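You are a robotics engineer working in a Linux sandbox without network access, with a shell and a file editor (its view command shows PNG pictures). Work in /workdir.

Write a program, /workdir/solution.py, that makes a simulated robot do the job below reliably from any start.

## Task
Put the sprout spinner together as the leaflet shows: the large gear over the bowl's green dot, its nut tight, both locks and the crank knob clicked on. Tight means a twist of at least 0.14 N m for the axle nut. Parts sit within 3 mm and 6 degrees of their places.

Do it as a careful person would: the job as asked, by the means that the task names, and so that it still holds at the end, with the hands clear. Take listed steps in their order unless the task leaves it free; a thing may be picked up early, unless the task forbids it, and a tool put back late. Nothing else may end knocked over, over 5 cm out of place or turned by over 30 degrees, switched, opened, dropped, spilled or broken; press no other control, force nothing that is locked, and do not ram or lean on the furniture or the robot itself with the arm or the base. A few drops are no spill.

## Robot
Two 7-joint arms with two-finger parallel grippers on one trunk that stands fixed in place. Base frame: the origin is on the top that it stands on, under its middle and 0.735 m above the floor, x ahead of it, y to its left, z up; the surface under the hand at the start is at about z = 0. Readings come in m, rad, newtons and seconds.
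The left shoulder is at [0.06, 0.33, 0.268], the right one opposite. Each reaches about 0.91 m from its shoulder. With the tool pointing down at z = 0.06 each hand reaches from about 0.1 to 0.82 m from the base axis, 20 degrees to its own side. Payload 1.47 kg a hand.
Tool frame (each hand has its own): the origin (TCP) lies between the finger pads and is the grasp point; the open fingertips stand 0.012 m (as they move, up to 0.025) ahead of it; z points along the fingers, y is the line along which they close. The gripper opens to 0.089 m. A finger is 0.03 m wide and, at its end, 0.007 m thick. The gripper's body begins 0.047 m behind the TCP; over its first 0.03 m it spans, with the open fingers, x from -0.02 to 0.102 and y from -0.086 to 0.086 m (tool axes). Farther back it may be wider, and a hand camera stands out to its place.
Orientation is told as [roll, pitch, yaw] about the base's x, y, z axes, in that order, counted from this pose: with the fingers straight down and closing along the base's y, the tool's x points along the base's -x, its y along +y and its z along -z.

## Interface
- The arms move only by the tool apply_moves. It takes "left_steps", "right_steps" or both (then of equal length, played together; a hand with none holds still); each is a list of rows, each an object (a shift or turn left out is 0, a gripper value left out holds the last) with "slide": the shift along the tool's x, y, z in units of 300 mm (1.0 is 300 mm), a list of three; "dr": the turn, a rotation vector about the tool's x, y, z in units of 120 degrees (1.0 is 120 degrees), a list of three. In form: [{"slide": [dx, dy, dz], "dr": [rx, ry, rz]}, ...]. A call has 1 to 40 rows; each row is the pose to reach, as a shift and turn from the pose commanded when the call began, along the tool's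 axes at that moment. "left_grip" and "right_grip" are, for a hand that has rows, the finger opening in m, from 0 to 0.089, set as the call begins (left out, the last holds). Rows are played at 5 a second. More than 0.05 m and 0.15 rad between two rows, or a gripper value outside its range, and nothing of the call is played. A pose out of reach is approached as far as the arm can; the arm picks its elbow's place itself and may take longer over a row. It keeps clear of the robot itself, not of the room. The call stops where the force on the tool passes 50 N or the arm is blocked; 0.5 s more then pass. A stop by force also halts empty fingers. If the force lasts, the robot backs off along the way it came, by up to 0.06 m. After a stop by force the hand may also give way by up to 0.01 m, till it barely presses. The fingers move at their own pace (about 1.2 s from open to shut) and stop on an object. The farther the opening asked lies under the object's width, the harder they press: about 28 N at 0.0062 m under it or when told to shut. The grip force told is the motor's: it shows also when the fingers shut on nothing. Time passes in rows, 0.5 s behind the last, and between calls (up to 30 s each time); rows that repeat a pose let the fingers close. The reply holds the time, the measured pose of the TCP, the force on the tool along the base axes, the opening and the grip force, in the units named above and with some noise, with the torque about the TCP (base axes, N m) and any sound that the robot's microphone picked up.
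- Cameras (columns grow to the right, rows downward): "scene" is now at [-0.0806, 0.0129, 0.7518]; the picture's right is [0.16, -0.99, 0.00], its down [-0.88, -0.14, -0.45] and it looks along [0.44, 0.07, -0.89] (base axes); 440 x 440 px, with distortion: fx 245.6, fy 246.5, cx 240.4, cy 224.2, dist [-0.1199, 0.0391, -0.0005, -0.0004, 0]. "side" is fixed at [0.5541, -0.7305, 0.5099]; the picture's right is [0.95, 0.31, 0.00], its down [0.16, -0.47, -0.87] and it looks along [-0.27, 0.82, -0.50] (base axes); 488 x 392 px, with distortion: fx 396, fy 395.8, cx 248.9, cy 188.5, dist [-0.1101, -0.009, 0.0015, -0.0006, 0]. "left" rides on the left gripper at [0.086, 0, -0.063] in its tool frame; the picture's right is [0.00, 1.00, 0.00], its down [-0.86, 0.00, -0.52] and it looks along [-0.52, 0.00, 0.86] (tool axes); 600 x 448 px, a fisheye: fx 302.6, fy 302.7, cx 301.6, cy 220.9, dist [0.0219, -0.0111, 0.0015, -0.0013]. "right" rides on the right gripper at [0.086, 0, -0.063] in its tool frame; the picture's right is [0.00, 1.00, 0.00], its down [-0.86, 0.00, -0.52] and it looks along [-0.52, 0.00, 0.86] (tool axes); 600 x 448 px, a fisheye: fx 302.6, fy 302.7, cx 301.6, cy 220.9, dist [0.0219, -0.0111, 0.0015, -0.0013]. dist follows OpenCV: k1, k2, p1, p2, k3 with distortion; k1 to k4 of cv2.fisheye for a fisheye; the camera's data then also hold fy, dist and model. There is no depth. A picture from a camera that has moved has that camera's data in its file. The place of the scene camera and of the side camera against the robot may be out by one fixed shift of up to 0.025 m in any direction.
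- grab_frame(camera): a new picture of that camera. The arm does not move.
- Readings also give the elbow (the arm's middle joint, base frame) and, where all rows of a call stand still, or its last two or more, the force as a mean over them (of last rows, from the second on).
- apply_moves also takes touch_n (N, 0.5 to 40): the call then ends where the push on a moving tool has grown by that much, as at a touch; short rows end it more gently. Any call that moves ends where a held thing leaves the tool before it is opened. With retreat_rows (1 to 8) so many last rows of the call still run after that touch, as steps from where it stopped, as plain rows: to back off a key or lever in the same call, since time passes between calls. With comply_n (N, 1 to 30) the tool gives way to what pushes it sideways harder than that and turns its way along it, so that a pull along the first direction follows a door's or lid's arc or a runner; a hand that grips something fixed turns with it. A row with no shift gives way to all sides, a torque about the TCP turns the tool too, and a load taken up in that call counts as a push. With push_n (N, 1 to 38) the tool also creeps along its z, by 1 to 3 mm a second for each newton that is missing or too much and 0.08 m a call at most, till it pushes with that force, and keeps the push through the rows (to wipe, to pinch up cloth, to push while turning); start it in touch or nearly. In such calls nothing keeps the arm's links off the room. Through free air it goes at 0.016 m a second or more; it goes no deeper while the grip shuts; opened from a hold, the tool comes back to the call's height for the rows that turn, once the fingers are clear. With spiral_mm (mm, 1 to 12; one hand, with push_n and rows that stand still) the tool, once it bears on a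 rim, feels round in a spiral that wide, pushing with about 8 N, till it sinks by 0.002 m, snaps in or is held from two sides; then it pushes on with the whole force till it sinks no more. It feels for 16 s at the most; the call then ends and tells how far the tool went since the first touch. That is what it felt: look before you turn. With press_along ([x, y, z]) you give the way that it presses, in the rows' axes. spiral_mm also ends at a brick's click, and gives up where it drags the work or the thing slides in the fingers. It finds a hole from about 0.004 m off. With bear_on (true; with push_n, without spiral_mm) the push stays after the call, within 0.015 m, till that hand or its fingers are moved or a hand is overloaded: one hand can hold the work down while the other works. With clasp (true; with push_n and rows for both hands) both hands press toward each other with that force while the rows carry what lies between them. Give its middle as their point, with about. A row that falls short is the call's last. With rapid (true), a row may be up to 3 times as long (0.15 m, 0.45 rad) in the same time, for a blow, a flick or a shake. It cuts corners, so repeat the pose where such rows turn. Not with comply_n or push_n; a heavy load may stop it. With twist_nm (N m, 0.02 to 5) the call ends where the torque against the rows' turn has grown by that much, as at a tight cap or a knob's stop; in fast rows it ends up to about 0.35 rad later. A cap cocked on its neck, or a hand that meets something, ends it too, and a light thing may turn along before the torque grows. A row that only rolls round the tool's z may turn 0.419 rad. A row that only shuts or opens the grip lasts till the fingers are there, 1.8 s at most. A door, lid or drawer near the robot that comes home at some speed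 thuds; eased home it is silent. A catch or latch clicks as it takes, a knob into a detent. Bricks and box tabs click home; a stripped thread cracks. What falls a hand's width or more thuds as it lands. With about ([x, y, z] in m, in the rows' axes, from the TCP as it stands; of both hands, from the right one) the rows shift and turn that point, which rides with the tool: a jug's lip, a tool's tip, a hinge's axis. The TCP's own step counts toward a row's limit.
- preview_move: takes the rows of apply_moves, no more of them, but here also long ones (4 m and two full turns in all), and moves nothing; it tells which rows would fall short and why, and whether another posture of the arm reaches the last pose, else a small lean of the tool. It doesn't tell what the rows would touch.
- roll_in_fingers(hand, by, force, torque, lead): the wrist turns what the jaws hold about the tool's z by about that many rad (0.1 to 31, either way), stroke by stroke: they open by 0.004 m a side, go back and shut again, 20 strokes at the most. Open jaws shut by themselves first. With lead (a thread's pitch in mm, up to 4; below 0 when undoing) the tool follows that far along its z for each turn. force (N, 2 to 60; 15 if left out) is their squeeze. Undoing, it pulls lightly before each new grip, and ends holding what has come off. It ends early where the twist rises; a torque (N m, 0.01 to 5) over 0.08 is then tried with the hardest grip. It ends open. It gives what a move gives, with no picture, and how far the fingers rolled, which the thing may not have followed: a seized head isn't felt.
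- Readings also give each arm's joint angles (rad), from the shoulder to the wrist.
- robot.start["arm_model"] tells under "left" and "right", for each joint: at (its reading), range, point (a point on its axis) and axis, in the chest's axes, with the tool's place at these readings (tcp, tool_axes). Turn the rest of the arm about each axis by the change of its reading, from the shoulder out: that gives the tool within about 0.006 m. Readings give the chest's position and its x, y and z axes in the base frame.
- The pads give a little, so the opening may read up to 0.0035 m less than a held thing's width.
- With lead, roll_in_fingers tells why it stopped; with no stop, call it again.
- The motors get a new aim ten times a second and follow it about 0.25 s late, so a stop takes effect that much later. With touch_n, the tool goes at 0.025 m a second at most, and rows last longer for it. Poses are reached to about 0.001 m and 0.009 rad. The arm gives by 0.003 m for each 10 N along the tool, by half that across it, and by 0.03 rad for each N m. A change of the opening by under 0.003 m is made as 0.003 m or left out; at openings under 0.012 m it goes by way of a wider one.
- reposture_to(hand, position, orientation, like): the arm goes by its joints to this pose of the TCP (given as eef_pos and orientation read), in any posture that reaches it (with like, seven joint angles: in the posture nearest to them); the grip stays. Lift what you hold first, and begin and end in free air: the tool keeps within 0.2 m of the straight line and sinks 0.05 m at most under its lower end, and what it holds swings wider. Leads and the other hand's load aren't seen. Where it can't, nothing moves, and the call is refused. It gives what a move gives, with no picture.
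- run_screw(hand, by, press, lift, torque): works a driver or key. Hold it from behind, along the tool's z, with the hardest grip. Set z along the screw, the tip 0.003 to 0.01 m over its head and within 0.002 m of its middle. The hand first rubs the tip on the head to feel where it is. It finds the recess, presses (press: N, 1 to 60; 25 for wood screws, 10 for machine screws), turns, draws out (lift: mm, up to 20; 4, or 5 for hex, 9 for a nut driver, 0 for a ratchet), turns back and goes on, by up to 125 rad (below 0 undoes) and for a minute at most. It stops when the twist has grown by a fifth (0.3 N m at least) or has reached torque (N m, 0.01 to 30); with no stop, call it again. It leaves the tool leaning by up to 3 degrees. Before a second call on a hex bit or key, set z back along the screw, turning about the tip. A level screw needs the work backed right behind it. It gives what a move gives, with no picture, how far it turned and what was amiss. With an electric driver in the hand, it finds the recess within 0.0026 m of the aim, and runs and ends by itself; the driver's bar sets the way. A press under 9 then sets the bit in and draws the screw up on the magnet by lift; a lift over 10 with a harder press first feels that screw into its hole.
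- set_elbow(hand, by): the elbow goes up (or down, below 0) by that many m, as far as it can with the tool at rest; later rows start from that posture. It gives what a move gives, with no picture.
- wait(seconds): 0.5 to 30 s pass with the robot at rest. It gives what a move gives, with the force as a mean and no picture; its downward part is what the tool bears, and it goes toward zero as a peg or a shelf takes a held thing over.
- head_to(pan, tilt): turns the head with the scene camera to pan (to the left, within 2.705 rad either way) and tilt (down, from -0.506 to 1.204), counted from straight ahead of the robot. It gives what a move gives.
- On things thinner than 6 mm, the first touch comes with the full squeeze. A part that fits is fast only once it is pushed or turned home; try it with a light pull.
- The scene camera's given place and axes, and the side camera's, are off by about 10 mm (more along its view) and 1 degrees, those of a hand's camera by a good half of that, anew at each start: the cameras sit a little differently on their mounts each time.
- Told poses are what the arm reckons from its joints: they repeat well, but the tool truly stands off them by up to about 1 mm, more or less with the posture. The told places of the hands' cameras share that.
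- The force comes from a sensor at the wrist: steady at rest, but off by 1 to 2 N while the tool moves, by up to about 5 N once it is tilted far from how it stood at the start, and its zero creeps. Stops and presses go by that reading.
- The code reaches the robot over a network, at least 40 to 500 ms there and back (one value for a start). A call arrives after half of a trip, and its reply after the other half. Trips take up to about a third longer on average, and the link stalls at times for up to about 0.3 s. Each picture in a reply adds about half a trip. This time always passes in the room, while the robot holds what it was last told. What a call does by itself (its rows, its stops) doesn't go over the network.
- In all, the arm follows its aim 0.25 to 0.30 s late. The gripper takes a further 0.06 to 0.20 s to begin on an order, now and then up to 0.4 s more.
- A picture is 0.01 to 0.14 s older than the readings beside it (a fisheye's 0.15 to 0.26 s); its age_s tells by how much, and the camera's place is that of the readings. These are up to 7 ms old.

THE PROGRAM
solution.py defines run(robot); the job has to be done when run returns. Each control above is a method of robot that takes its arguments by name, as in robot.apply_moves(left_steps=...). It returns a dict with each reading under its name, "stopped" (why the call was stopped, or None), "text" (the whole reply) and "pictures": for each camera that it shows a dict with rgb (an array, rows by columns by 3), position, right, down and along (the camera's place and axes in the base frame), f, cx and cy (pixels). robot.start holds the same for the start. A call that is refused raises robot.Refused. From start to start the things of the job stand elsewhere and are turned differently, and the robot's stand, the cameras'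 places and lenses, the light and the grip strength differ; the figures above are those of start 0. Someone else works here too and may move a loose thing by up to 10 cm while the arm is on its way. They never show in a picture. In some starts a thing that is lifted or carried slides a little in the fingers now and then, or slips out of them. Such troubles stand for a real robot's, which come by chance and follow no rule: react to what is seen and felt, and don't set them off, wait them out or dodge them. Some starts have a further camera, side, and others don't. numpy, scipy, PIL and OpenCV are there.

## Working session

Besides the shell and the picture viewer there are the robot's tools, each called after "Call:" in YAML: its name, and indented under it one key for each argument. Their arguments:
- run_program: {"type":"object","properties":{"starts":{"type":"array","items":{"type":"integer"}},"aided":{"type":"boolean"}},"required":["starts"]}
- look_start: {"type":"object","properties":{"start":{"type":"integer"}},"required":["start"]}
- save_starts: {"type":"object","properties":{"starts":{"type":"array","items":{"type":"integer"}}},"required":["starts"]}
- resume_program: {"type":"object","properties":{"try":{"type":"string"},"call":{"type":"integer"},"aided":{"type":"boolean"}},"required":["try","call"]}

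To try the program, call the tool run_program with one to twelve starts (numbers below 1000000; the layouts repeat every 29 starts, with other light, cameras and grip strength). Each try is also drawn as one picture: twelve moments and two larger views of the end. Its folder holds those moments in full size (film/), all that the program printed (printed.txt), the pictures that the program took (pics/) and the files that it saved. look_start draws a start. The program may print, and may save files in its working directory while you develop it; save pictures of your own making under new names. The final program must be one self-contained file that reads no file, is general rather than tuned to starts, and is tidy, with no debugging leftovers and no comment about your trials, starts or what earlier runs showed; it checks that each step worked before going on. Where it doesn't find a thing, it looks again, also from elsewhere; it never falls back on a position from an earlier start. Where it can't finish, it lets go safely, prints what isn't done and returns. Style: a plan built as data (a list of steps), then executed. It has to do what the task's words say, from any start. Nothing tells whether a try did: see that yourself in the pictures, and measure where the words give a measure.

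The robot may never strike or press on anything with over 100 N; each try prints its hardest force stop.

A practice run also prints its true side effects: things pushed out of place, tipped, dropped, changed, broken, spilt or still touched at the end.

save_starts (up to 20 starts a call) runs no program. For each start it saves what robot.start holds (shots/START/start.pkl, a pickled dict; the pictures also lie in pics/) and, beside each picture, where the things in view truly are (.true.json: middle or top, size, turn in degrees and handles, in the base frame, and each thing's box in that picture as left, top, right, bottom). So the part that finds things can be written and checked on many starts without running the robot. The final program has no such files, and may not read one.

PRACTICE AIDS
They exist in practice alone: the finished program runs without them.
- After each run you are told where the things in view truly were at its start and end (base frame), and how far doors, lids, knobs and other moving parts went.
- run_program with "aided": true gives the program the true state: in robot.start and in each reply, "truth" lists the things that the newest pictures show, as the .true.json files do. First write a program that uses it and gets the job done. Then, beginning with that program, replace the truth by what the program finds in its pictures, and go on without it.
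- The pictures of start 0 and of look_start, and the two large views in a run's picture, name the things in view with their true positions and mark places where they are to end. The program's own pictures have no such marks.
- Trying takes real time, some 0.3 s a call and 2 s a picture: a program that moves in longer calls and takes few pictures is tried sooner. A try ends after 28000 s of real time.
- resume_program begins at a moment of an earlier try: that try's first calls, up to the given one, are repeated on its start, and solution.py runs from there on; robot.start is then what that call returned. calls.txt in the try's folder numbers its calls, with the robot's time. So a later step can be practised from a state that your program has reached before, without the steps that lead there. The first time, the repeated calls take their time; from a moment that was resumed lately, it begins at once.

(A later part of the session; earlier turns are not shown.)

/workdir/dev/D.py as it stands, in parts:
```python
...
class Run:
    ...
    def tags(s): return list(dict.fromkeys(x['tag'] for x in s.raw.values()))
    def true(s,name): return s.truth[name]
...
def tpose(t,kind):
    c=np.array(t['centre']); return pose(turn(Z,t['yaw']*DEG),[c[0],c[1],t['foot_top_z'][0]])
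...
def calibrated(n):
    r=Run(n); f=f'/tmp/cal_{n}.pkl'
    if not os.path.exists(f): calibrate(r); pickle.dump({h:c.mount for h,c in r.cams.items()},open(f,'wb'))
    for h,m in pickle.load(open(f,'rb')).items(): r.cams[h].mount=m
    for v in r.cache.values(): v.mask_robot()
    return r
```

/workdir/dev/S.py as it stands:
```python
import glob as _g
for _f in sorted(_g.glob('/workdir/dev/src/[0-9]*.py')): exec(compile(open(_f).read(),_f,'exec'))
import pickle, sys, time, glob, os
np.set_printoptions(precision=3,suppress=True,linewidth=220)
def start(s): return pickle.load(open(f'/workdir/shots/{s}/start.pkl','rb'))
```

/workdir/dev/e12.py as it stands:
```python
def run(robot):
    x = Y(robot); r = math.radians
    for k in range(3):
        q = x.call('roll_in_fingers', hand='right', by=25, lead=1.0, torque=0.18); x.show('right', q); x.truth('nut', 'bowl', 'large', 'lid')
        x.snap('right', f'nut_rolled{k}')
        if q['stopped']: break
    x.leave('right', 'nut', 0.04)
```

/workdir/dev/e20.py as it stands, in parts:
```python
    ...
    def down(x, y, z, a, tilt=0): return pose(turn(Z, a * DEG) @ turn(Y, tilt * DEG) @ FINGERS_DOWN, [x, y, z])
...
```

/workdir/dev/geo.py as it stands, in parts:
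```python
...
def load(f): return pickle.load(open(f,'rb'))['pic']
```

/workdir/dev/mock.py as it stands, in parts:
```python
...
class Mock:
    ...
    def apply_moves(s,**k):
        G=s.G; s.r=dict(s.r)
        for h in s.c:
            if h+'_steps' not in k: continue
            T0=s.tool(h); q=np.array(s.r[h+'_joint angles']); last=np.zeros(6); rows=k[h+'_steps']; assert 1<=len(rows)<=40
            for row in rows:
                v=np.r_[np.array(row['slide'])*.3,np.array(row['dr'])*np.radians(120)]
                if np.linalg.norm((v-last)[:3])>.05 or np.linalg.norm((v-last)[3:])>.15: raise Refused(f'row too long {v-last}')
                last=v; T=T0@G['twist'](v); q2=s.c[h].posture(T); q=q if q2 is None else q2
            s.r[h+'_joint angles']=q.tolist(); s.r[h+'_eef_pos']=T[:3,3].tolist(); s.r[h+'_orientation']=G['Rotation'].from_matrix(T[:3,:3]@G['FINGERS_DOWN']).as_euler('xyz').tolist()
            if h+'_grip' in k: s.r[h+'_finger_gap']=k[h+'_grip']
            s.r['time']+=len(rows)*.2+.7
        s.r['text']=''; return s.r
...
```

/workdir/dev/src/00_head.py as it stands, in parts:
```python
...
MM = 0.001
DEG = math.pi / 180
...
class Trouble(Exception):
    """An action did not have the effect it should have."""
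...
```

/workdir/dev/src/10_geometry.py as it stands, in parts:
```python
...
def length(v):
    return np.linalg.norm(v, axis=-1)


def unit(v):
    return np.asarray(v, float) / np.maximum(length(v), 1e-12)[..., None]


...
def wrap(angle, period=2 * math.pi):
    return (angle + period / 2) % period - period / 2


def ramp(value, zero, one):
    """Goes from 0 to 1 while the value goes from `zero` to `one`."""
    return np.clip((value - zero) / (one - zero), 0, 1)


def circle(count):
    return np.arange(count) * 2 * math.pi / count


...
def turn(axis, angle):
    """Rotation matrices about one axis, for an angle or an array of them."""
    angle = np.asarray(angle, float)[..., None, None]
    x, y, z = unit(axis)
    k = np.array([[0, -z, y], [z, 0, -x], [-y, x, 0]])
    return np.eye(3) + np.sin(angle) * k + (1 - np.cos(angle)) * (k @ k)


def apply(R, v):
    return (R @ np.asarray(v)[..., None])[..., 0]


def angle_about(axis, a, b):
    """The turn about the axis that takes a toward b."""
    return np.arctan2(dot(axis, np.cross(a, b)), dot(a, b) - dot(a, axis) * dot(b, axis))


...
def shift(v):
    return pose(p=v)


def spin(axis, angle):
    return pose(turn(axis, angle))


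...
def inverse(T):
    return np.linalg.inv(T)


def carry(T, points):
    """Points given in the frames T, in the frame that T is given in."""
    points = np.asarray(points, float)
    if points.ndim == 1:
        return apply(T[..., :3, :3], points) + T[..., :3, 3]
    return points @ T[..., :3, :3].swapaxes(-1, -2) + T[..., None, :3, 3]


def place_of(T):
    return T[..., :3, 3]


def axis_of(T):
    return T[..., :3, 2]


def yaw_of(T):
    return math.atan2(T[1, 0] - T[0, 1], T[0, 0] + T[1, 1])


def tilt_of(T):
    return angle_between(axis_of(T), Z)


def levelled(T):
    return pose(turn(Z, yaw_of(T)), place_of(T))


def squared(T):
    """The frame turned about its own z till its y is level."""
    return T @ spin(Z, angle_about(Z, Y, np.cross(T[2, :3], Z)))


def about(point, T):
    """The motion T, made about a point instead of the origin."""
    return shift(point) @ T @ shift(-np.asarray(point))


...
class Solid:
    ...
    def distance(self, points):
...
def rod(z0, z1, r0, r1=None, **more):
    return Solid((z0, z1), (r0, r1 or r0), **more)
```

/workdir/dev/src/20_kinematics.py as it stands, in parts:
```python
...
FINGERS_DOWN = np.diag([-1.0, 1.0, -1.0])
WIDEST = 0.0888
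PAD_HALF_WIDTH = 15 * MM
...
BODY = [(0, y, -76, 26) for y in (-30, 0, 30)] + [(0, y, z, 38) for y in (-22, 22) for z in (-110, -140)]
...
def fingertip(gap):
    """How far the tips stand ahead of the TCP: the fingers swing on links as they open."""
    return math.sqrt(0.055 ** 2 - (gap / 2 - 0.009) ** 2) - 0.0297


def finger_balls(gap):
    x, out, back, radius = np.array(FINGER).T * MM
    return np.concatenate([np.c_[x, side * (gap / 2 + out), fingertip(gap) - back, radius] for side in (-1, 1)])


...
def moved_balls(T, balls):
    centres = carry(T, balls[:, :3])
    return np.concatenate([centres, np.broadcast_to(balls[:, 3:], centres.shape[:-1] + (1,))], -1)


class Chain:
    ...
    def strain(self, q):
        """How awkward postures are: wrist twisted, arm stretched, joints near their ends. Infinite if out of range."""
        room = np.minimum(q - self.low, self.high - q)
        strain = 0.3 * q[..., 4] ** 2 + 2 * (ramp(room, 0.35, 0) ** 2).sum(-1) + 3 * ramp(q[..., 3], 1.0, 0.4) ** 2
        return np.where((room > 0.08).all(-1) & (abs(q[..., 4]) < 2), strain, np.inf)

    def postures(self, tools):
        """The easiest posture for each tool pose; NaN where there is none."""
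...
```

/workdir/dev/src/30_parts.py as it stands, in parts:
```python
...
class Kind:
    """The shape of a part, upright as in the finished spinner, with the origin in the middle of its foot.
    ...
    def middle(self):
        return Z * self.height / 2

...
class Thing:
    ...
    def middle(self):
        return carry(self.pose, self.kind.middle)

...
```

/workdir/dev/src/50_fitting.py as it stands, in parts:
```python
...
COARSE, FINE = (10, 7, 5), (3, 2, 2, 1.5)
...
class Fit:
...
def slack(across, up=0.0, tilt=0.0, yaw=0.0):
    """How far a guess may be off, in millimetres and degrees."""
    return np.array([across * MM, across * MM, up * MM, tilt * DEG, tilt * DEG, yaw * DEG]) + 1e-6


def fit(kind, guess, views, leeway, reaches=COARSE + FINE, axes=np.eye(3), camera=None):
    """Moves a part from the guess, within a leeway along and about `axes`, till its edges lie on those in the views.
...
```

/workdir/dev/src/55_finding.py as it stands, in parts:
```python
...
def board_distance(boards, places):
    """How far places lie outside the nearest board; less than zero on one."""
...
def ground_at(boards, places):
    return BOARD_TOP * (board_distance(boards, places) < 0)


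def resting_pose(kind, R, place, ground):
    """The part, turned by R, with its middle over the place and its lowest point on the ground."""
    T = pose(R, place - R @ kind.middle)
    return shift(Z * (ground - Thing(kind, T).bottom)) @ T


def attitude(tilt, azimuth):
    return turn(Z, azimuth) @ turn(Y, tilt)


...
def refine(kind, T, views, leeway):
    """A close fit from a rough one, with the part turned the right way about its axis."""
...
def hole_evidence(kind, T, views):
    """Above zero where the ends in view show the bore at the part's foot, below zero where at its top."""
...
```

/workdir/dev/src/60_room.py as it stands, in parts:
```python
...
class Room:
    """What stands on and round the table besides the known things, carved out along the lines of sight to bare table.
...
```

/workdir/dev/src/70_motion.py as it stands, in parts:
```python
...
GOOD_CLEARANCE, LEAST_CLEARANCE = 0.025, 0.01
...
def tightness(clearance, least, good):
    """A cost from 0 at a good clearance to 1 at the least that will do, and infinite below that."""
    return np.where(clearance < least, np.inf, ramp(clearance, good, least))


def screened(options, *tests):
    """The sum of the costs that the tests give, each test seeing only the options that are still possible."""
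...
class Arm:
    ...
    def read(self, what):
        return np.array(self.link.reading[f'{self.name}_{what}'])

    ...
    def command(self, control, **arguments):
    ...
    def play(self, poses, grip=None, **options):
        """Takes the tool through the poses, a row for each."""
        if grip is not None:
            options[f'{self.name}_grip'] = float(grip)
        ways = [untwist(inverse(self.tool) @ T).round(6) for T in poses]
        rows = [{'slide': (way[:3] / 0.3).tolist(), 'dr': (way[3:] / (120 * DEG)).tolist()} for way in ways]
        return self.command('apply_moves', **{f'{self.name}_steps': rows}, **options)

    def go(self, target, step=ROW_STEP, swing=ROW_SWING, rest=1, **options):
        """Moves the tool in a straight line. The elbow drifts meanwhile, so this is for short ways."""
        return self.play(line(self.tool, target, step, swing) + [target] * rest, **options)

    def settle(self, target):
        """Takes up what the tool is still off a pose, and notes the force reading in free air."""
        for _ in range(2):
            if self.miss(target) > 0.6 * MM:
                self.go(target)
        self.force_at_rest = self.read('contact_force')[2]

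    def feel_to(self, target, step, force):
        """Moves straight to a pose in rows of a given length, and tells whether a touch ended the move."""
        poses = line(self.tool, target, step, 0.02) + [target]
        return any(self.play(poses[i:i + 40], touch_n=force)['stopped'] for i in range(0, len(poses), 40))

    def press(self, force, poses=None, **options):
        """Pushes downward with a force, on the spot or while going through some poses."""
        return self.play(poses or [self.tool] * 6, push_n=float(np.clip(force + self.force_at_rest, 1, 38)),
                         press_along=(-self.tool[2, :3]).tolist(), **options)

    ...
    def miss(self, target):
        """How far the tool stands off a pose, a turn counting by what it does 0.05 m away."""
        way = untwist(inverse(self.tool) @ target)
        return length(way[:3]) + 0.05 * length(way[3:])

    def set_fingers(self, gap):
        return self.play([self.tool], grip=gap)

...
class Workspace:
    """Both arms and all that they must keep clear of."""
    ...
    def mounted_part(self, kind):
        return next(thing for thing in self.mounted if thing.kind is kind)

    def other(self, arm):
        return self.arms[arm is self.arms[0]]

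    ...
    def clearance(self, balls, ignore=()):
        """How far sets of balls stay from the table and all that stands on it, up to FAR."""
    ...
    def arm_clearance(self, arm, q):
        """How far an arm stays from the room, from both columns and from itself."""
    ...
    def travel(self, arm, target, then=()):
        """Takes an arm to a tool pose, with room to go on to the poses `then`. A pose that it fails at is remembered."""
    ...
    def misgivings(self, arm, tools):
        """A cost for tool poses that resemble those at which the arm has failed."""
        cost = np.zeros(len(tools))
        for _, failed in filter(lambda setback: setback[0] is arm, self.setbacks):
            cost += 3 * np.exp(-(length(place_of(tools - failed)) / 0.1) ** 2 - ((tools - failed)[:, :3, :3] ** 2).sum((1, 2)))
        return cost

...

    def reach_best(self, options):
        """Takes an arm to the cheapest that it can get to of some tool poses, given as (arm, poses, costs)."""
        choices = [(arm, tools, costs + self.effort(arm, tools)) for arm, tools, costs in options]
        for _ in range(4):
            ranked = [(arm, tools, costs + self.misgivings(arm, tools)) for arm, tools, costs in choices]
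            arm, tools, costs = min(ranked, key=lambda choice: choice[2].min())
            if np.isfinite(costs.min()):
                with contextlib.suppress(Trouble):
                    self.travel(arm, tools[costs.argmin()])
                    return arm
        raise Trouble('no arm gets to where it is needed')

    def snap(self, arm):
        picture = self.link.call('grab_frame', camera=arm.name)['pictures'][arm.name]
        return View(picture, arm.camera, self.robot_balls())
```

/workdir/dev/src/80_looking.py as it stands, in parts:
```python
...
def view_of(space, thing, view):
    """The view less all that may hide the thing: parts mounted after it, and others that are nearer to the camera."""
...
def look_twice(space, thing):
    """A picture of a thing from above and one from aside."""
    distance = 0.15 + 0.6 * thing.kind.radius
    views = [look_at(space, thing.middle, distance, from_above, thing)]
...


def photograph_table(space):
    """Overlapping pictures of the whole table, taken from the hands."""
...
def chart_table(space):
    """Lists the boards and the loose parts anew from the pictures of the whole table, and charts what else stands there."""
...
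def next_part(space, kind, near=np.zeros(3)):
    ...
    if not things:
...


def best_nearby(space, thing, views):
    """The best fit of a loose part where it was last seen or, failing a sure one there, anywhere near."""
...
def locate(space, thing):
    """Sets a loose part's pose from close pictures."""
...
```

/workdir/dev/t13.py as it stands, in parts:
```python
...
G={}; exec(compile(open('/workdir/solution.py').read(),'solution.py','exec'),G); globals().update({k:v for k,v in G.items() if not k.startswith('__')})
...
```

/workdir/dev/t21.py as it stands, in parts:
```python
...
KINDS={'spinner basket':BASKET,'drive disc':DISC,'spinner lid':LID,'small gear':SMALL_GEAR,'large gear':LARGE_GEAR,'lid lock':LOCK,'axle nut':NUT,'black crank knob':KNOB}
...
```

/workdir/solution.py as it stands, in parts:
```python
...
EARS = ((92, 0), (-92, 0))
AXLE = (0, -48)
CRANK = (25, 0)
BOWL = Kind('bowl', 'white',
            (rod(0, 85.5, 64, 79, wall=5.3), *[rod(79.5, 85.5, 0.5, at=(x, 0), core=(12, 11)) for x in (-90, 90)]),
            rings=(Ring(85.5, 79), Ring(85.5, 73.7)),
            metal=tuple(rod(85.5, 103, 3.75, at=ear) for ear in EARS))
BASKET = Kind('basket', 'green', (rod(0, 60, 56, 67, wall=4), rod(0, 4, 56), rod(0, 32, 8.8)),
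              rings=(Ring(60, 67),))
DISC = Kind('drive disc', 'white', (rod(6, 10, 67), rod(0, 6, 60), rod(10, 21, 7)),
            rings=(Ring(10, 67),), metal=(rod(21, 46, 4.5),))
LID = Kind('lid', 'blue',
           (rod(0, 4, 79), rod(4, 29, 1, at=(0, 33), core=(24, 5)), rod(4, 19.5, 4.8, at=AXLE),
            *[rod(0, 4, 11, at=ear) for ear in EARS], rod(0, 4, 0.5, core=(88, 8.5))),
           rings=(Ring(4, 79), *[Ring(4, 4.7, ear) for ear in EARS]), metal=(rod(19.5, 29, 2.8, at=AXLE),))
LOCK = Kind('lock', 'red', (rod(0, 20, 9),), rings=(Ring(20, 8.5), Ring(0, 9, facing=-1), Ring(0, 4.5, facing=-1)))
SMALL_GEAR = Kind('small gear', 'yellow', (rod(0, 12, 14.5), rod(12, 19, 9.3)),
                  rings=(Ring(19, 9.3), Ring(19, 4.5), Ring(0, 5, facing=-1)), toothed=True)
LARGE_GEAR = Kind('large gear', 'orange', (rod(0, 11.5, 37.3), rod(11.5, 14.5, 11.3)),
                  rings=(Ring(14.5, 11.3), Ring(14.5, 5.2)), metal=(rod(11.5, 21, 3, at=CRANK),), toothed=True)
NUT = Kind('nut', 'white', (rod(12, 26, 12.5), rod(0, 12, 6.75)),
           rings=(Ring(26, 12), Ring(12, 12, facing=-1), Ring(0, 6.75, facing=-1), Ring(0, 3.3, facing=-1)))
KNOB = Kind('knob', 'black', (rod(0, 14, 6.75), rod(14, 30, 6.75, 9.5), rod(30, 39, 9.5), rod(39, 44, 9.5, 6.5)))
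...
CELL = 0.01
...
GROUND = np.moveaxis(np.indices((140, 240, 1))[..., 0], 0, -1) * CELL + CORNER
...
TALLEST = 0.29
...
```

```bash
cd /workdir/dev; cat > src/75_grips.py <<'E'
# ---------------------------------------------------------------- planning grips

BACK_OFF, LIFT = 0.065, 0.05
RELAY_COST = 4.0


def shut(kind):
    return kind.band.width * MM


def ajar(kind):
    return min(shut(kind) + 12 * MM, WIDEST)


@functools.cache
def grips(kind):
    """Tool poses in a part's frame that have its band between the pads, and a cost for how poorly each holds it."""
    contact = np.linspace([*kind.band.at, kind.band.z[0]], [*kind.band.at, kind.band.z[1]], 41) * MM
    tip = fingertip(shut(kind))
    options = np.array(list(itertools.product(range(-180, 180, 15), (0, -4, 4, -8, 8, -11, 11), (0, 2, 4, 7, 11))))
    lean, aside, depth = (options * [DEG, MM, MM]).T
    R = turn(Y, lean) @ FINGERS_DOWN
    tools = pose(R, contact[20] - apply(R, aside[:, None] * X + (tip - depth)[:, None] * Z))
    on_pad = carry(inverse(tools), contact)
    on_pad = (abs(on_pad[..., 0]) < PAD_HALF_WIDTH - 2 * MM) & (abs(tip - on_pad[..., 2] - 16 * MM) < 14.5 * MM)
    cost = 3 * tightness(on_pad.mean(1) * length(contact[-1] - contact[0]), 2.4 * MM, 14 * MM) + 40 * abs(aside)
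    cost += 1.5 * ramp(depth, 7 * MM, 0) * abs(np.sin(lean))
    way_in = np.concatenate([finger_balls(ajar(kind)) - [0, 0, back, 0] for back in np.linspace(0, BACK_OFF, 9)])
    for balls, least, good in ((finger_balls(shut(kind)), -1, -0.9), (way_in, 1, 3), (np.array(BODY) * MM, 8, 15)):
        cost += tightness((kind.distance(carry(tools, balls[:, :3])) - balls[:, 3]).min(1), least * MM, good * MM)
    tools, cost = tools[np.isfinite(cost)], cost[np.isfinite(cost)]
    if kind.eared:
        return np.concatenate([tools, about(contact[20], spin(Z, math.pi)) @ tools]), np.tile(cost, 2)
    return tools, cost


def alike(kind, T):
    """The poses of a part that are as good as this one for taking hold of it."""
    return T[None] if kind.eared else squared(T) @ spin(Z, circle(24))


def hand_cost(space, thing, tools):
    """A cost for how little room a hand has to shut on a thing at these tool poses, and to come and go."""
    fingers = np.concatenate([finger_balls(shut(thing.kind)), finger_balls(ajar(thing.kind))])
    way_in = np.concatenate([finger_balls(ajar(thing.kind))[::2] - [0, 0, back, 0] for back in (0.012, 0.03, BACK_OFF)])
    body = np.concatenate([np.array(BODY) * MM - [0, 0, back, 0] for back in (0, BACK_OFF)])

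    def over_table(poses):
        balls = np.concatenate([fingers[::3], body[:len(BODY)]])
        return np.where((poses[:, 2, :3] @ balls[:, :3].T + poses[:, 2, 3:] > balls[:, 3]).all(1), 0, np.inf)

    def room_for(balls, least, good):
        return lambda poses: 1.5 * tightness(space.clearance(moved_balls(poses, balls), [thing]), least * MM, good * MM)

    return screened(tools, over_table, room_for(body, 8, 22), room_for(fingers, 1.2, 3.5), room_for(way_in, 2, 6))


def arm_cost(space, arm, tools, detours):
    """A cost for how hard it is for an arm to be at these tool poses, and to go from there to each of their detours."""
    def posture_cost(q):
        return arm.chain.strain(q) + 2 * tightness(space.arm_clearance(arm, q), 1.5 * LEAST_CLEARANCE, 0.04)

    q = arm.chain.postures(tools)
    cost = screened(q, arm.chain.strain, lambda q: posture_cost(q) - arm.chain.strain(q))
    for detour in detours:
        possible = np.isfinite(cost)
        if possible.any():
            there = arm.chain.postures(detour(tools[possible]))
            jump = np.where(abs(there - q[possible]).max(1) < 1.2, 0, np.inf)
            cost[possible] += jump + 0.3 * screened(there, arm.chain.strain, posture_cost)
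    return cost + space.misgivings(arm, backed(tools))


def backed(tools):
    return tools @ shift(-BACK_OFF * Z)


@dataclass
class Site:
    """A pose in which a part is to be taken or put down.

    `lift` is how far straight above it the part is carried, `sweep` how far it is turned to and fro there, and
    `upright` whether the tool has to be along the part's axis.
    """
    pose: np.ndarray
    lift: float = LIFT
    sweep: float = 0.0
    upright: bool = False

    def costs(self, space, thing, arms, tools):
        """For each of the arms, a cost for holding the thing here at each of these tool poses."""
        turns = [about(place_of(self.pose), spin(Z, side * self.sweep)) for side in (-1, 1) if self.sweep]

        def along_axis(poses):
            off = carry(inverse(poses), place_of(self.pose))[:, :2]
            return np.where(length(off) < 2.5 * MM, 0, np.inf) if self.upright else 0.5 * (1 + poses[:, 2, 2])

        hand = screened(tools, along_axis, *[lambda poses, motion=motion: hand_cost(space, thing, motion @ poses) / (1 + len(turns))
                                            for motion in [pose(), *turns]])
        detours = [backed] + [motion.__matmul__ for motion in [shift(self.lift * Z), *turns]]
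        costs, possible = np.tile(hand, (len(arms), 1)), np.isfinite(hand)
        for arm, cost in zip(arms, costs):
            cost[possible] += arm_cost(space, arm, tools[possible], detours) if possible.any() else 0
        return costs

    def table(self, space, thing):
        """For each arm and each of the part's grips, the least cost here and the tool pose that has it."""
        tools = alike(thing.kind, self.pose)[:, None] @ grips(thing.kind)[0]
        costs = self.costs(space, thing, space.arms, tools.reshape(-1, 4, 4)).reshape(2, *tools.shape[:2])
        return costs.min(1), tools[costs.argmin(1), np.arange(tools.shape[1])]


def free_spots(space, thing):
    """Level places with room for a thing and the hand round it: one near the thing, and one that both arms reach well."""
    places = GROUND[(abs(GROUND[..., 0] - 0.32) < 0.14) & (abs(GROUND[..., 1]) < 0.6)]
    places = places[abs(board_distance(space.boards, places)) > thing.kind.extent + 0.012]
    others = [thing, *space.boards]
    balls = np.c_[places + 0.04 * Z, np.zeros(len(places))][:, None]
    room = np.minimum(space.room.distance(places + 0.02 * Z), [min(
        length((place - other.middle)[:2]) - other.kind.extent for other in space.parts + space.fixtures[1:]
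        if other not in others) for place in places]) - thing.kind.extent
    reach = np.array([abs(length(places - arm.base) - 0.38) for arm in space.arms])
    spots = []
    for remoteness in (reach.min(0) + 0.5 * length(places - thing.middle), reach.max(0)):
        cost = 0.25 * tightness(room, 0.015, 0.08) + remoteness
        if np.isfinite(cost.min(initial=np.inf)):
            spots.append(places[cost.argmin()])
    return [spot + ground_at(space.boards, spot) * Z for spot in spots]


def resting_sites(space, thing):
    """Ways to put a thing down for a new grip."""
    kind = thing.kind
    attitudes = [turn(Z, yaw) for yaw in circle(8 if kind.eared else 1) if kind is not KNOB]
    attitudes += [attitude(math.pi / 2, azimuth) for azimuth in circle(8) if kind.small]
    return [Site(resting_pose(kind, R, spot * [1, 1, 0], spot[2])) for spot in free_spots(space, thing) for R in attitudes]


def next_move(space, thing, seat):
    """The first move of the cheapest way to the seat: the arm, its tool pose on the thing, and the site to take it to."""
    hold_cost = grips(thing.kind)[1]
    (here, tools), there = Site(thing.pose).table(space, thing), seat.table(space, thing)[0]
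    sites, onward = [seat], [there]
    if (here + hold_cost + there).min() > RELAY_COST + (hold_cost + there).min() + 2:
        rests = resting_sites(space, thing)
        tables = np.array([site.table(space, thing)[0] for site in rests]).reshape(-1, *there.shape)
        to_go = (tables + hold_cost + there).min((1, 2)) + RELAY_COST
        between = (tables[:, None] + hold_cost + tables).min((2, 3)) + RELAY_COST
        to_go = np.minimum(to_go, (between + to_go).min(1, initial=np.inf))
        sites, onward = sites + rests, onward + list(tables + to_go[:, None, None])
    total = here + hold_cost + np.array(onward)
    if not np.isfinite(total.min()):
        raise Trouble(f'no grip on the {thing.kind.name} leads to its seat')
    site, arm, grip = np.unravel_index(total.argmin(), total.shape)
    return space.arms[arm], tools[arm, grip], sites[site]
E
cat > src/85_handling.py <<'E'
# ---------------------------------------------------------------- handling parts

GUARD_FORCE, LIGHT_PUSH = 6, 4
NUT_TORQUE = 0.19


@dataclass(frozen=True)
class Seat:
    """Where and how a part is fitted: on which `host`, and `at` which place of it in millimetres.

    `heights` are those of the part's foot above the table, in millimetres: where it clears all that is mounted, where
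    it may first touch, and where pushing lightly leaves it. `sweep` is how many degrees it is turned to and fro to
    find its way in, and `finish` makes it fast, which takes it down by `travel` more.
    """
    kind: Kind
    host: Kind
    at: tuple
    heights: tuple
    finish: object
    sweep: float = 0
    travel: float = 0

    def pose(self, space):
        host = levelled(space.mounted_part(self.host).pose)
        T = host @ shift(np.array([*self.at, self.heights[2]]) * MM - host[2, 3] * Z)
        return meshed(T, space.mounted_part(SMALL_GEAR).pose) if self.kind is LARGE_GEAR else T

    def site(self, space):
        return Site(self.pose(space), (self.heights[0] - self.heights[2]) * MM, self.sweep * DEG, self.finish is screw_tight)


def meshed(large, small):
    """The large gear's pose, turned so that its teeth pass between those of the small one."""
    toward = angle_about(Z, X, place_of(large - small))
    phase = (yaw_of(small) - toward) * SMALL_GEAR.teeth + (yaw_of(large) - toward - math.pi) * LARGE_GEAR.teeth
    return large @ spin(Z, wrap(math.pi - phase) / LARGE_GEAR.teeth)


def pick_up(space, thing, arm, tool):
    kind = thing.kind
    space.travel(arm, backed(tool), [tool])
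    found = fit(kind, thing.pose, [view_of(space, thing, space.snap(arm))], slack(0.7, 0.3, 1, 0.5), (4, *FINE))
    if found.quality < 0.2 or length(carry(found.pose, kind.middle) - thing.middle) > 3 * MM:
        raise Trouble(f'the {kind.name} is no longer where it was')
    tool, thing.pose = found.pose @ inverse(thing.pose) @ tool, found.pose
    arm.play([arm.tool], grip=ajar(kind))
    if arm.feel_to(tool @ shift(-0.012 * Z), 5 * MM, GUARD_FORCE) or arm.feel_to(tool, 2 * MM, GUARD_FORCE):
        space.setbacks.append((arm, backed(tool)))
        raise Trouble(f'the fingers met something on their way to the {kind.name}')
    arm.settle(tool)
    arm.set_fingers(0)
    if not -3.5 * MM < arm.gap - shut(kind) < 2.5 * MM:
        space.setbacks.append((arm, backed(tool)))
        raise Trouble(f'the fingers did not shut on the {kind.name} as they should')
    hold = inverse(arm.tool) @ thing.pose
    arm.load, arm.hold = thing, centred(kind, hold)
    if arm.feel_to(shift(LIFT * Z) @ arm.tool, 5 * MM, 2 * GUARD_FORCE):
        raise Trouble(f'the {kind.name} does not lift')


def centred(kind, hold):
    """A part's pose in the tool, as the pads leave it: its band midway between them and flat against them."""
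    band = np.array([*kind.band.at, np.mean(kind.band.z)]) * MM
    flat = unit(axis_of(hold) * [1, 0, 1])
    R = Rotation.from_rotvec(np.cross(axis_of(hold), flat)).as_matrix() @ hold[:3, :3]
    if kind.eared:
        R = turn(flat, wrap(angle_about(flat, R[:, 1], Y), math.pi)) @ R
    return pose(R, carry(hold, band) * [1, 0, 1] - R @ band)


def check_hold(space, arm, view):
    """Corrects the pose of the held part by what the hand's own camera shows of it."""
    thing = arm.load
    closing = arm.tool[:3, 1]
    axes = np.c_[np.cross(closing, axis_of(thing.pose)), closing, axis_of(thing.pose)]
    leeway = np.r_[0.7 * MM, 0.1 * MM, 4 * MM, 0.1 * DEG, 3 * DEG, 2 * DEG * (thing.kind.teeth > 0)] + 1e-6
    found = fit(thing.kind, thing.pose, [view], leeway, (12, 8, 5, *FINE), axes)
    if found.quality > PLAUSIBLE:
        thing.pose, arm.hold = found.pose, inverse(arm.tool) @ found.pose


def placings(space, arm, site):
    """The tool poses that have the held part at a site, and a cost for each."""
    kind, grip = arm.load.kind, inverse(arm.hold)
    if kind.eared:
        frames = site.pose[None]
    elif kind is LARGE_GEAR and site.sweep:
        frames = site.pose @ spin(Z, circle(kind.teeth))
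    else:
        frames = alike(kind, site.pose) @ spin(Z, angle_about(Z, grip[:3, 1], Y))
    return frames, site.costs(space, arm.load, [arm], frames @ grip)[0]


def carry_to(space, arm, site):
    """Brings the held part to above a site, and gives the pose that it is to have there."""
    frames, costs = placings(space, arm, site)
    above = shift(site.lift * Z) @ frames @ inverse(arm.hold)
    space.reach_best([(arm, above, costs)], then=lambda tool: [shift(-site.lift * Z) @ tool, backed(tool)])
    return frames[np.argmin([arm.miss(tool) for tool in above])]


def let_go(arm):
    """Opens the fingers a little, draws the hand back along them, and opens them wide."""
    thing, arm.load = arm.load, None
    arm.set_fingers(ajar(thing.kind) if thing else min(arm.gap + 12 * MM, WIDEST))
    arm.feel_to(backed(arm.tool), 5 * MM, 2 * GUARD_FORCE)
    arm.set_fingers(WIDEST)


def put_down(space, arm, site):
    target = carry_to(space, arm, site)
    check_hold(space, arm, space.snap(arm))
    tool = target @ inverse(arm.hold)
    if not arm.feel_to(shift(6 * MM * Z) @ tool, 5 * MM, GUARD_FORCE):
        arm.feel_to(shift(-4 * MM * Z) @ tool, 0.8 * MM, 2)
    let_go(arm)


def shift_spinner(space, motion):
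    for thing in space.mounted:
        thing.pose = motion @ thing.pose


def check_host(space, host, views):
    """Corrects the place of all that is mounted by what the views show of one part; False if they do not show it there."""
    views = [view_of(space, host, view) for view in views]
    found = fit(host.kind, host.pose, views, slack(1.5, 0.1, 0.1, 0.5), (5, *FINE))
    if found.quality < PLAUSIBLE or found.share_seen < 0.15:
        return False
    shift_spinner(space, found.pose @ inverse(host.pose))
    return True


def find_spinner(space):
    """Finds the spinner anew with a free hand, by its lid if that is on and else by its bowl."""
    body = next((thing for thing in space.mounted if thing.kind is LID), space.mounted[0])
    for _ in range(2):
        views = [view_of(space, body, view) for view in look_twice(space, body)]
        found = refine(body.kind, body.pose, views, slack(3, 0.1, 0.1, 3))
        if found.quality < SURE:
            return NotImplemented
        turned = wrap(yaw_of(found.pose) - yaw_of(body.pose), math.pi)
        shift_spinner(space, pose(turn(Z, yaw_of(body.pose) + turned), place_of(found.pose)) @ inverse(levelled(body.pose)))
        return


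def slide_on(arm, seat, target):
    """Lowers the held part onto its seat, feeling for the way in where it does not go by itself."""
    def tool_at(height, angle=0):
        return shift(Z * (height - target[2, 3])) @ target @ spin(Z, angle) @ inverse(arm.hold)

    def short():
        return arm.load.pose[2, 3] - target[2, 3]

    def turn_to(angle):
        now = angle_about(Z, tool_at(0)[:3, 1], arm.tool[:3, 1])
        steps = np.linspace(0, angle - now, 11)[1:]
        arm.press(LIGHT_PUSH, list(about(place_of(target), spin(Z, steps)) @ arm.tool))

    ready = tool_at(seat.heights[1] * MM + 4 * MM)
    arm.settle(tool_at(arm.load.pose[2, 3]))
    if arm.feel_to(ready, 5 * MM, GUARD_FORCE):
        raise Trouble(f'the {seat.kind.name} met something above its seat')
    arm.settle(ready)
    arm.feel_to(tool_at(target[2, 3] - MM), MM, 3)
    turning = [functools.partial(turn_to, share * seat.sweep * DEG) for share in (0.5, 1, 0.3, -0.4, -1, 0)
               if seat.kind.teeth]
    spiral = functools.partial(arm.press, 10, spiral_mm=4)
    for tactic in [functools.partial(arm.press, LIGHT_PUSH), *turning, spiral, *turning]:
        before = short()
        tactic()
        while short() < before - 1.5 * MM:
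            before = short()
            arm.press(LIGHT_PUSH)
        if short() < 2.5 * MM:
            return
    raise Trouble(f'the {seat.kind.name} stops {short() / MM:.0f} mm short of its seat')


def rest(space, arm):
    arm.press(8)
    let_go(arm)


def click(space, arm):
    """Pushes the part till it clicks, with the shut fingertips on its top if it slides in the grip first."""
    thing, heard = arm.load, space.link.clicks
    for force in (12, 17, 21):
        if space.link.clicks == heard:
            arm.press(force)
    let_go(arm)
    if space.link.clicks == heard:
        raise Trouble(f'the {thing.kind.name} does not click')


def screw_tight(space, arm):
    nut = arm.load
    arm.load = None
    for _ in range(4):
        reply = arm.command('roll_in_fingers', hand=arm.name, by=25, lead=1.0, torque=NUT_TORQUE)
        if 'rose to the torque' in reply['text']:
            let_go(arm)
            return
    raise Trouble('the nut does not get tight')


def inspect(space, thing, seat):
    """Looks at a part that was let go of at its seat, and tells whether it sits there."""
    target = shift(-seat.travel * MM * Z) @ seat.pose(space)
    thing.pose = pose(turn(Z, yaw_of(thing.pose)), place_of(target))
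    space.mounted.append(thing)
    views = [view_of(space, thing, view) for view in look_twice(space, thing)]
    fits = []
    for height in (0, 4, 8, 12, 18):
        fits.append(refine(thing.kind, shift(height * MM * Z) @ thing.pose, views, slack(1.5, 2, 2, 5)))
    found = max(fits, key=lambda found: found.quality)
    thing.pose = found.pose
    if found.quality > PLAUSIBLE and length(place_of(found.pose - target)) < 3 * MM and tilt_of(found.pose) < 5 * DEG:
        thing.pose = pose(turn(Z, yaw_of(found.pose)), np.r_[found.pose[:2, 3], target[2, 3]])
        return True
    space.mounted.remove(thing)
    return False


def mount(space, seat):
    """Brings a part to its seat, by way of the table where it needs a new grip, and fits it."""
    thing = next_part(space, seat.kind, place_of(seat.pose(space)))
    for _ in range(4):
        locate(space, thing)
        seat_site = seat.site(space)
        arm, tool, site = next_move(space, thing, seat_site)
        pick_up(space, thing, arm, tool)
        if site is seat_site:
            break
        put_down(space, arm, site)
    else:
        raise Trouble(f'the {seat.kind.name} was put down too often')
    target, before = carry_to(space, arm, site), seat.pose(space)
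    view = space.snap(arm)
    check_hold(space, arm, view)
    if not check_host(space, space.mounted_part(seat.host), [view]):
        find_spinner(space)
        target, before = carry_to(space, arm, seat.site(space)), seat.pose(space)
    slide_on(arm, seat, seat.pose(space) @ inverse(before) @ target)
    seat.finish(space, arm)
    if not inspect(space, thing, seat):
        raise Trouble(f'the {seat.kind.name} does not sit in its place')


def recover(space):
    """Leaves both hands empty and clear, with what they held lying on the table."""
    for arm in space.arms:
        if arm.load:
            arm.feel_to(shift(max(0.135 - arm.load.bottom, 0.01) * Z) @ arm.tool, 5 * MM, 2 * GUARD_FORCE)
            sites = resting_sites(space, arm.load)
            put_down(space, arm, min(sites, key=lambda site: placings(space, arm, site)[1].min()))
        elif arm.gap < WIDEST - 2 * MM:
            let_go(arm)
E
cat > src/90_plan.py <<'E'
# ---------------------------------------------------------------- the plan

ATTEMPTS = 5


@dataclass(frozen=True)
class Step:
    text: str
    action: object
    arguments: tuple = ()


def fitting(text, *seat, **more):
    return Step(text, mount, (Seat(*seat, **more),))


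PLAN = [
    Step('look over the table', first_look),
    Step('calibrate the hand cameras', calibrate_cameras),
    Step('find the bowl and its green dot', find_green_dot),
    fitting('basket onto the centre pin', BASKET, BOWL, (0, 0), (120, 24, 10), rest),
    fitting('drive disc onto the basket', DISC, BOWL, (0, 0), (120, 71, 64), rest),
    fitting('lid on, its axle over the green dot', LID, BOWL, (0, 0), (130, 110, 85.6), rest),
    fitting('click the first lock on', LOCK, LID, EARS[0], (125, 103, 92), click, travel=1.5),
    fitting('click the second lock on', LOCK, LID, EARS[1], (125, 103, 92), click, travel=1.5),
    fitting('small gear onto the shaft', SMALL_GEAR, LID, (0, 0), (132, 110, 90), rest, sweep=35),
    fitting('large gear onto the axle', LARGE_GEAR, LID, AXLE, (135, 115, 90), rest, sweep=8),
    fitting('screw the nut tight', NUT, LID, AXLE, (135, 115, 111), screw_tight, sweep=45, travel=6.5),
    fitting('click the knob onto the crank pin', KNOB, LARGE_GEAR, CRANK, (145, 111, 103), click, travel=1),
]


def carry_out(space, step):
    """Tries a step, clearing up after each failure, and tells whether it was done."""
    for _ in range(ATTEMPTS):
        try:
            step.action(space, *step.arguments)
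            return True
        except Trouble as trouble:
            print(f'{step.text}: {trouble}')
            recover(space)
            if isinstance(trouble, Lost):
                space.overview = photograph_table(space)
                chart_table(space)
    return False


def run(robot):
    space = Workspace(robot)
    for index, step in enumerate(PLAN):
        if not carry_out(space, step):
            print('Not done:', '; '.join(step.text for step in PLAN[index:]))
            return
    print('The spinner is put together.')
E
python - <<'E'
def sub(p,a,b,n=1):
    s=open(p).read(); assert s.count(a)>=1,(p,a); open(p,'w').write(s.replace(a,b,n))
sub('src/70_motion.py',"def reach_best(self, options):","def reach_best(self, options, then=lambda tool: []):")
sub('src/70_motion.py',"self.travel(arm, tools[costs.argmin()])","self.travel(arm, tools[costs.argmin()], then(tools[costs.argmin()]))")
E
cat truths.py; cat t13.py | head -30; python - <<'E'
import sys; sys.path.insert(0,'/workdir/dev')
from S import *
for k in set(PARTS)-{BOWL}:
    t0=time.time(); G,c=grips(k); lean=np.round(np.arctan2(-G[:,0,2],-G[:,2,2])/DEG).astype(int)
    print(k.name,len(G),{int(l):round(float(c[lean==l].min()),1) for l in sorted(set(lean))},round(time.time()-t0,2))
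E
```

```text
import json,glob,pickle,sys
def truth(s):
    d={}
    out=[]
    for f in sorted(glob.glob(f'/workdir/shots/{s}/pics/*.true.json')):
        for t in json.load(open(f))['things']:
            k=(t['name'],tuple(t['centre']))
            if k not in d:
                d[k]=t; out.append(t)
    return out
if __name__=='__main__':
    for s in range(29):
        st=pickle.load(open(f'/workdir/shots/{s}/start.pkl','rb'))
        print('==',s,list(st['pictures']),st['left_eef_pos'],st['right_eef_pos'],st['chest position'],st['head pan, tilt'])
        for t in sorted(truth(s),key=lambda t:t['name']):
            print('  ',t['name'],t['centre'],t['size'],t['yaw'],t['tilt'],t['foot_top_z'],{k:v for k,v in t.items() if k not in('name','centre','size','yaw','tilt','foot_top_z','box')})
import sys,os,pickle; sys.path.insert(0,'/workdir/dev')
import numpy as np
from mock import Mock
from truths import truth
G={}; exec(compile(open('/workdir/solution.py').read(),'solution.py','exec'),G); globals().update({k:v for k,v in G.items() if not k.startswith('__')})
np.set_printoptions(precision=3,suppress=True,linewidth=200)
def why(w,arm,q):
    inner, outer = arm.chain.balls(q); hand = moved_balls(arm.chain.forward(q), arm.hand()); other = w.other(arm).chain
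    sh = np.r_[other.column, [[*other.shoulder, 0.08]]]
    d=dict(hand=w.clearance(hand,[arm.load]),outer=w.clearance(outer),osh=apart(outer,sh),hsh=apart(hand,sh),hcol=apart(hand,arm.chain.column),hin=apart(hand,inner))
    return {k:round(float(v)*1000) for k,v in d.items() if v<.03}
e0=Workspace.easiest
def easiest(w,arm,T,**k):
    o=e0(w,arm,T,**k)
    if not o:
        print('  none for',arm.name)
        for t in T:
            q=arm.chain.posture(t)
            if q is not None: print('     ',place_of(t),q.round(2),why(w,arm,q))
    return o
Workspace.easiest=easiest
t0=Workspace.travel
def travel(w,arm,target,goal,*a,**k):
    try: return t0(w,arm,target,goal,*a,**k)
    except Trouble:
        print('  noway',arm.name,arm.q.round(2),goal.round(2),place_of(arm.tool),place_of(target))
        rs=sorted([(w.route_clearance(arm,st),k,st) for k,st in enumerate(arm.routes(goal))],reverse=True)[:3]
        for rc,k,st in rs:
            path=joint_path(st); c=w.posture_clearance(arm,path); i=c.argmin(); print('      ',k,len(path),i,round(rc*1000),why(w,arm,path[i]))
        raise
knob 786 {-180: 0.0, -165: 0.0, -150: 0.0, -135: 0.0, -120: 0.0, -105: 0.0, -90: 0.0, -75: 0.0, -60: 0.0, -45: 0.0, -30: 0.0, -15: 0.0, 0: 0.0, 15: 0.0, 30: 0.0, 45: 0.0, 60: 0.0, 75: 0.0, 90: 0.0, 105: 0.0, 120: 0.0, 135: 0.0, 150: 0.0, 165: 0.0} 0.11
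basket 88 {-30: 1.2, -15: 1.0, 0: 0.9, 15: 0.7, 30: 1.2} 0.1
small gear 155 {-105: 2.2, -90: 2.1, -75: 2.2, -60: 2.2, -45: 2.2, -30: 2.0, -15: 1.6, 0: 1.5, 15: 1.6, 30: 2.0, 45: 2.2, 60: 2.2, 75: 2.2, 90: 2.1, 105: 2.2} 0.05
large gear 714 {-180: 1.6, -165: 1.6, -150: 1.6, -135: 1.6, -120: 1.6, -105: 1.6, -90: 1.6, -75: 1.6, -60: 1.6, -45: 1.6, -30: 1.6, -15: 1.6, 0: 1.6, 15: 1.6, 30: 1.6, 45: 1.6, 60: 1.6, 75: 1.6, 90: 1.6, 105: 1.6, 120: 1.6, 135: 1.6, 150: 1.6, 165: 1.6} 0.07
nut 790 {-180: 0.4, -165: 0.4, -150: 0.4, -135: 0.4, -120: 0.4, -105: 0.4, -90: 0.4, -75: 0.4, -60: 0.4, -45: 0.4, -30: 0.4, -15: 0.4, 0: 0.4, 15: 0.4, 30: 0.4, 45: 0.4, 60: 0.4, 75: 0.4, 90: 0.4, 105: 0.4, 120: 0.4, 135: 0.4, 150: 0.4, 165: 0.4} 0.07
lid 464 {-75: 0.3, -60: 0.3, -45: 0.2, -30: 0.2, -15: 0.0, 0: 0.0, 15: 0.0, 30: 0.2, 45: 0.2, 60: 0.3, 75: 0.3} 0.19
drive disc 359 {-90: 0.3, -75: 0.2, -60: 0.0, -45: 0.0, -30: 0.0, -15: 0.0, 0: 0.0, 15: 0.0, 30: 0.0, 45: 0.0, 60: 0.0, 75: 0.2, 90: 0.3} 0.09
lock 806 {-180: 0.0, -165: 0.0, -150: 0.0, -135: 0.0, -120: 0.0, -105: 0.0, -90: 0.0, -75: 0.0, -60: 0.0, -45: 0.0, -30: 0.0, -15: 0.0, 0: 0.0, 15: 0.0, 30: 0.0, 45: 0.0, 60: 0.0, 75: 0.0, 90: 0.0, 105: 0.0, 120: 0.0, 135: 0.0, 150: 0.0, 165: 0.0} 0.05
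```

```bash
cd /workdir/dev; cat > worlds.py <<'E'
from t25 import *
KINDS['spinner bowl']=BOWL
for n in sorted(RUNS):
    r=calibrated(n); w=r.w; w.overview=r.survey; chart_table(w)
    for tag in r.tags():
        name=' '.join(tag.split()[:-2])
        if name in KINDS:
            k=KINDS[name]; xy=np.array(tag.split()[-2:],float); th=min([t for t in w.parts if t.kind is k],key=lambda t:length(t.middle[:2]-xy))
            vs=r.views(tag); f=best_nearby(w,th,vs[:2]); f1=best_nearby(w,th,vs[1:]) if f.quality<.35 and len(vs)>2 else f
            f=max(f,f1,key=lambda f:f.quality); th.pose=f.pose
            if k is LOCK and hole_evidence(k,th.pose,vs)<0: th.pose=th.pose@about(k.middle,spin(X,math.pi))
            if f.quality<.35: print(n,name,round(f.quality,2))
    b=next(t for t in w.parts if t.kind is BOWL); b.pose=tpose(r.true('spinner bowl')[0],BOWL)
    pickle.dump(dict(parts=[(t.kind.name,t.pose) for t in w.parts],boards=[(t.kind.solids[0].core,t.pose) for t in w.boards],heights=w.room.heights,table=w.room.table,st=r.st),open(f'/tmp/world_{n}.pkl','wb'))
E
python worlds.py
cat > t40.py <<'E'
from S import *
from mock import Mock
import traceback
G=globals()
BYNAME={k.name:k for k in PARTS}
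class M(Mock):
    def apply_moves(s,**k):
        r=Mock.apply_moves(s,**k); r['stopped']=None
        for h in s.c:
            if k.get(h+'_grip')==0: r[h+'_finger_gap']=s.width
        return r
    def reposture_to(s,**k): r=Mock.reposture_to(s,**k); r['stopped']=None; return r
    def grab_frame(s,camera): return Mock.grab_frame(s,camera)
def world(n):
    d=pickle.load(open(f'/tmp/world_{n}.pkl','rb')); m=M(G,d['st']); w=Workspace(m)
    w.parts=[Thing(BYNAME[k],T) for k,T in d['parts']]; w.boards=[Thing(Kind('board','board',(rod(0,10,.5,core=c),)),T) for c,T in d['boards']]
    w.room=Room.__new__(Room); w.room.heights,w.room.table=d['heights'],d['table']
    w.room.field=(ndimage.distance_transform_edt(d['heights'][...,None]<=np.arange(0,TALLEST+.2,CELL))-.5)*CELL
    w.mounted=[next(t for t in w.parts if t.kind is BOWL)]
    return m,w
class FV:
    def __init__(s,arm): s.eye=place_of(arm.tool@arm.lens)
Workspace.snap=lambda w,arm: FV(arm)
def view_of(space,thing,view): return view
def locate(space,thing): look_twice(space,thing); space.link.robot.width=shut(thing.kind)
def fit(kind,T,*a,**k): return Fit(T,.5,1)
def slide_on(arm,seat,target): arm.go(target@inverse(arm.hold))
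def inspect(space,thing,seat): space.mounted.append(thing); look_twice(space,thing); return True
def lean(kind,G): return f'{math.atan2(-(G[:3,2]@np.cross(G[:3,1],Z)),-G[2,2])/DEG:.0f}'
nm=next_move
def next_move(space,thing,seat):
    t0=time.time(); arm,tool,site=nm(space,thing,seat); g=inverse(thing.pose)@tool; k=thing.kind
    c=carry(inverse(g),np.array([*k.band.at,np.mean(k.band.z)])*MM)
    OUT.append(f"{k.name[:5]}:{arm.name[0]} a{lean(k,g)} u{c[0]*1000:.0f} d{(fingertip(shut(k))-c[2])*1000:.0f} t{tilt_of(tool@spin(X,math.pi))/DEG:.0f}"+('' if site is seat else f' RELAY{tilt_of(site.pose)/DEG:.0f}')+(f' [{time.time()-t0:.0f}s]' if time.time()-t0>3 else ''))
    return arm,tool,site
if __name__=='__main__':
  for n in map(int,sys.argv[1:]):
    m,w=world(n); OUT=[]; t0=time.time()
    for step in PLAN[3:]:
        seat=copy.copy(step.arguments[0]); up=seat.finish is screw_tight
        for a in range(3):
            try:
                fin=seat.finish; s2=Seat(seat.kind,seat.host,seat.at,seat.heights,rest,seat.sweep,seat.travel)
                object.__setattr__(s2,'site',seat.site); mount(w,s2); break
            except Trouble as e:
                OUT.append(f'!!{e}'); recover(w)
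        else: break
    print(n,f'sim {m.r["time"]:.0f} cpu {time.time()-t0:.0f}',' | '.join(OUT), 'setbacks',len(w.setbacks))
E
(python t40.py 0 1 2 3 4 5 6 > /tmp/o1.txt 2>&1 &); python t40.py 7 9 11 12 16 17 22 23 2>&1 | tail -30; cat /tmp/o1.txt
```

```text
2 black crank knob 0.33
3 small gear 0.31
Traceback (most recent call last):
  File "/workdir/dev/t40.py", line 44, in <module>
    object.__setattr__(s2,'site',seat.site); mount(w,s2); break
                                             ~~~~~^^^^^^
  File "/workdir/dev/src/85_handling.py", line 229, in mount
    locate(space, thing)
    ~~~~~~^^^^^^^^^^^^^^
  File "/workdir/dev/src/80_looking.py", line 183, in locate
    found = best_nearby(space, thing, views)
  File "/workdir/dev/src/80_looking.py", line 152, in best_nearby
    views = [view.without([other for other in space.parts if other is not thing and (
             ^^^^^^^^^^^^
AttributeError: 'FV' object has no attribute 'without'
Traceback (most recent call last):
  File "/workdir/dev/t40.py", line 44, in <module>
    object.__setattr__(s2,'site',seat.site); mount(w,s2); break
                                             ~~~~~^^^^^^
  File "/workdir/dev/src/85_handling.py", line 229, in mount
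    locate(space, thing)
    ~~~~~~^^^^^^^^^^^^^^
  File "/workdir/dev/src/80_looking.py", line 183, in locate
    found = best_nearby(space, thing, views)
  File "/workdir/dev/src/80_looking.py", line 152, in best_nearby
    views = [view.without([other for other in space.parts if other is not thing and (
             ^^^^^^^^^^^^
AttributeError: 'FV' object has no attribute 'without'
```

```bash
cd /workdir/dev; sed -i "1s/.*/exec(open('\/workdir\/dev\/S.py').read())/" t40.py; (python t40.py 0 1 2 3 4 5 6 > /tmp/o1.txt 2>&1 &); python t40.py 7 9 11 12 16 17 22 23 2>&1 | tail -30; sleep 10; cat /tmp/o1.txt
```

```text
Still running in the background as job /tmp/bash_jobs.1000/9b8f19ee8b09 (pid 5084).
```

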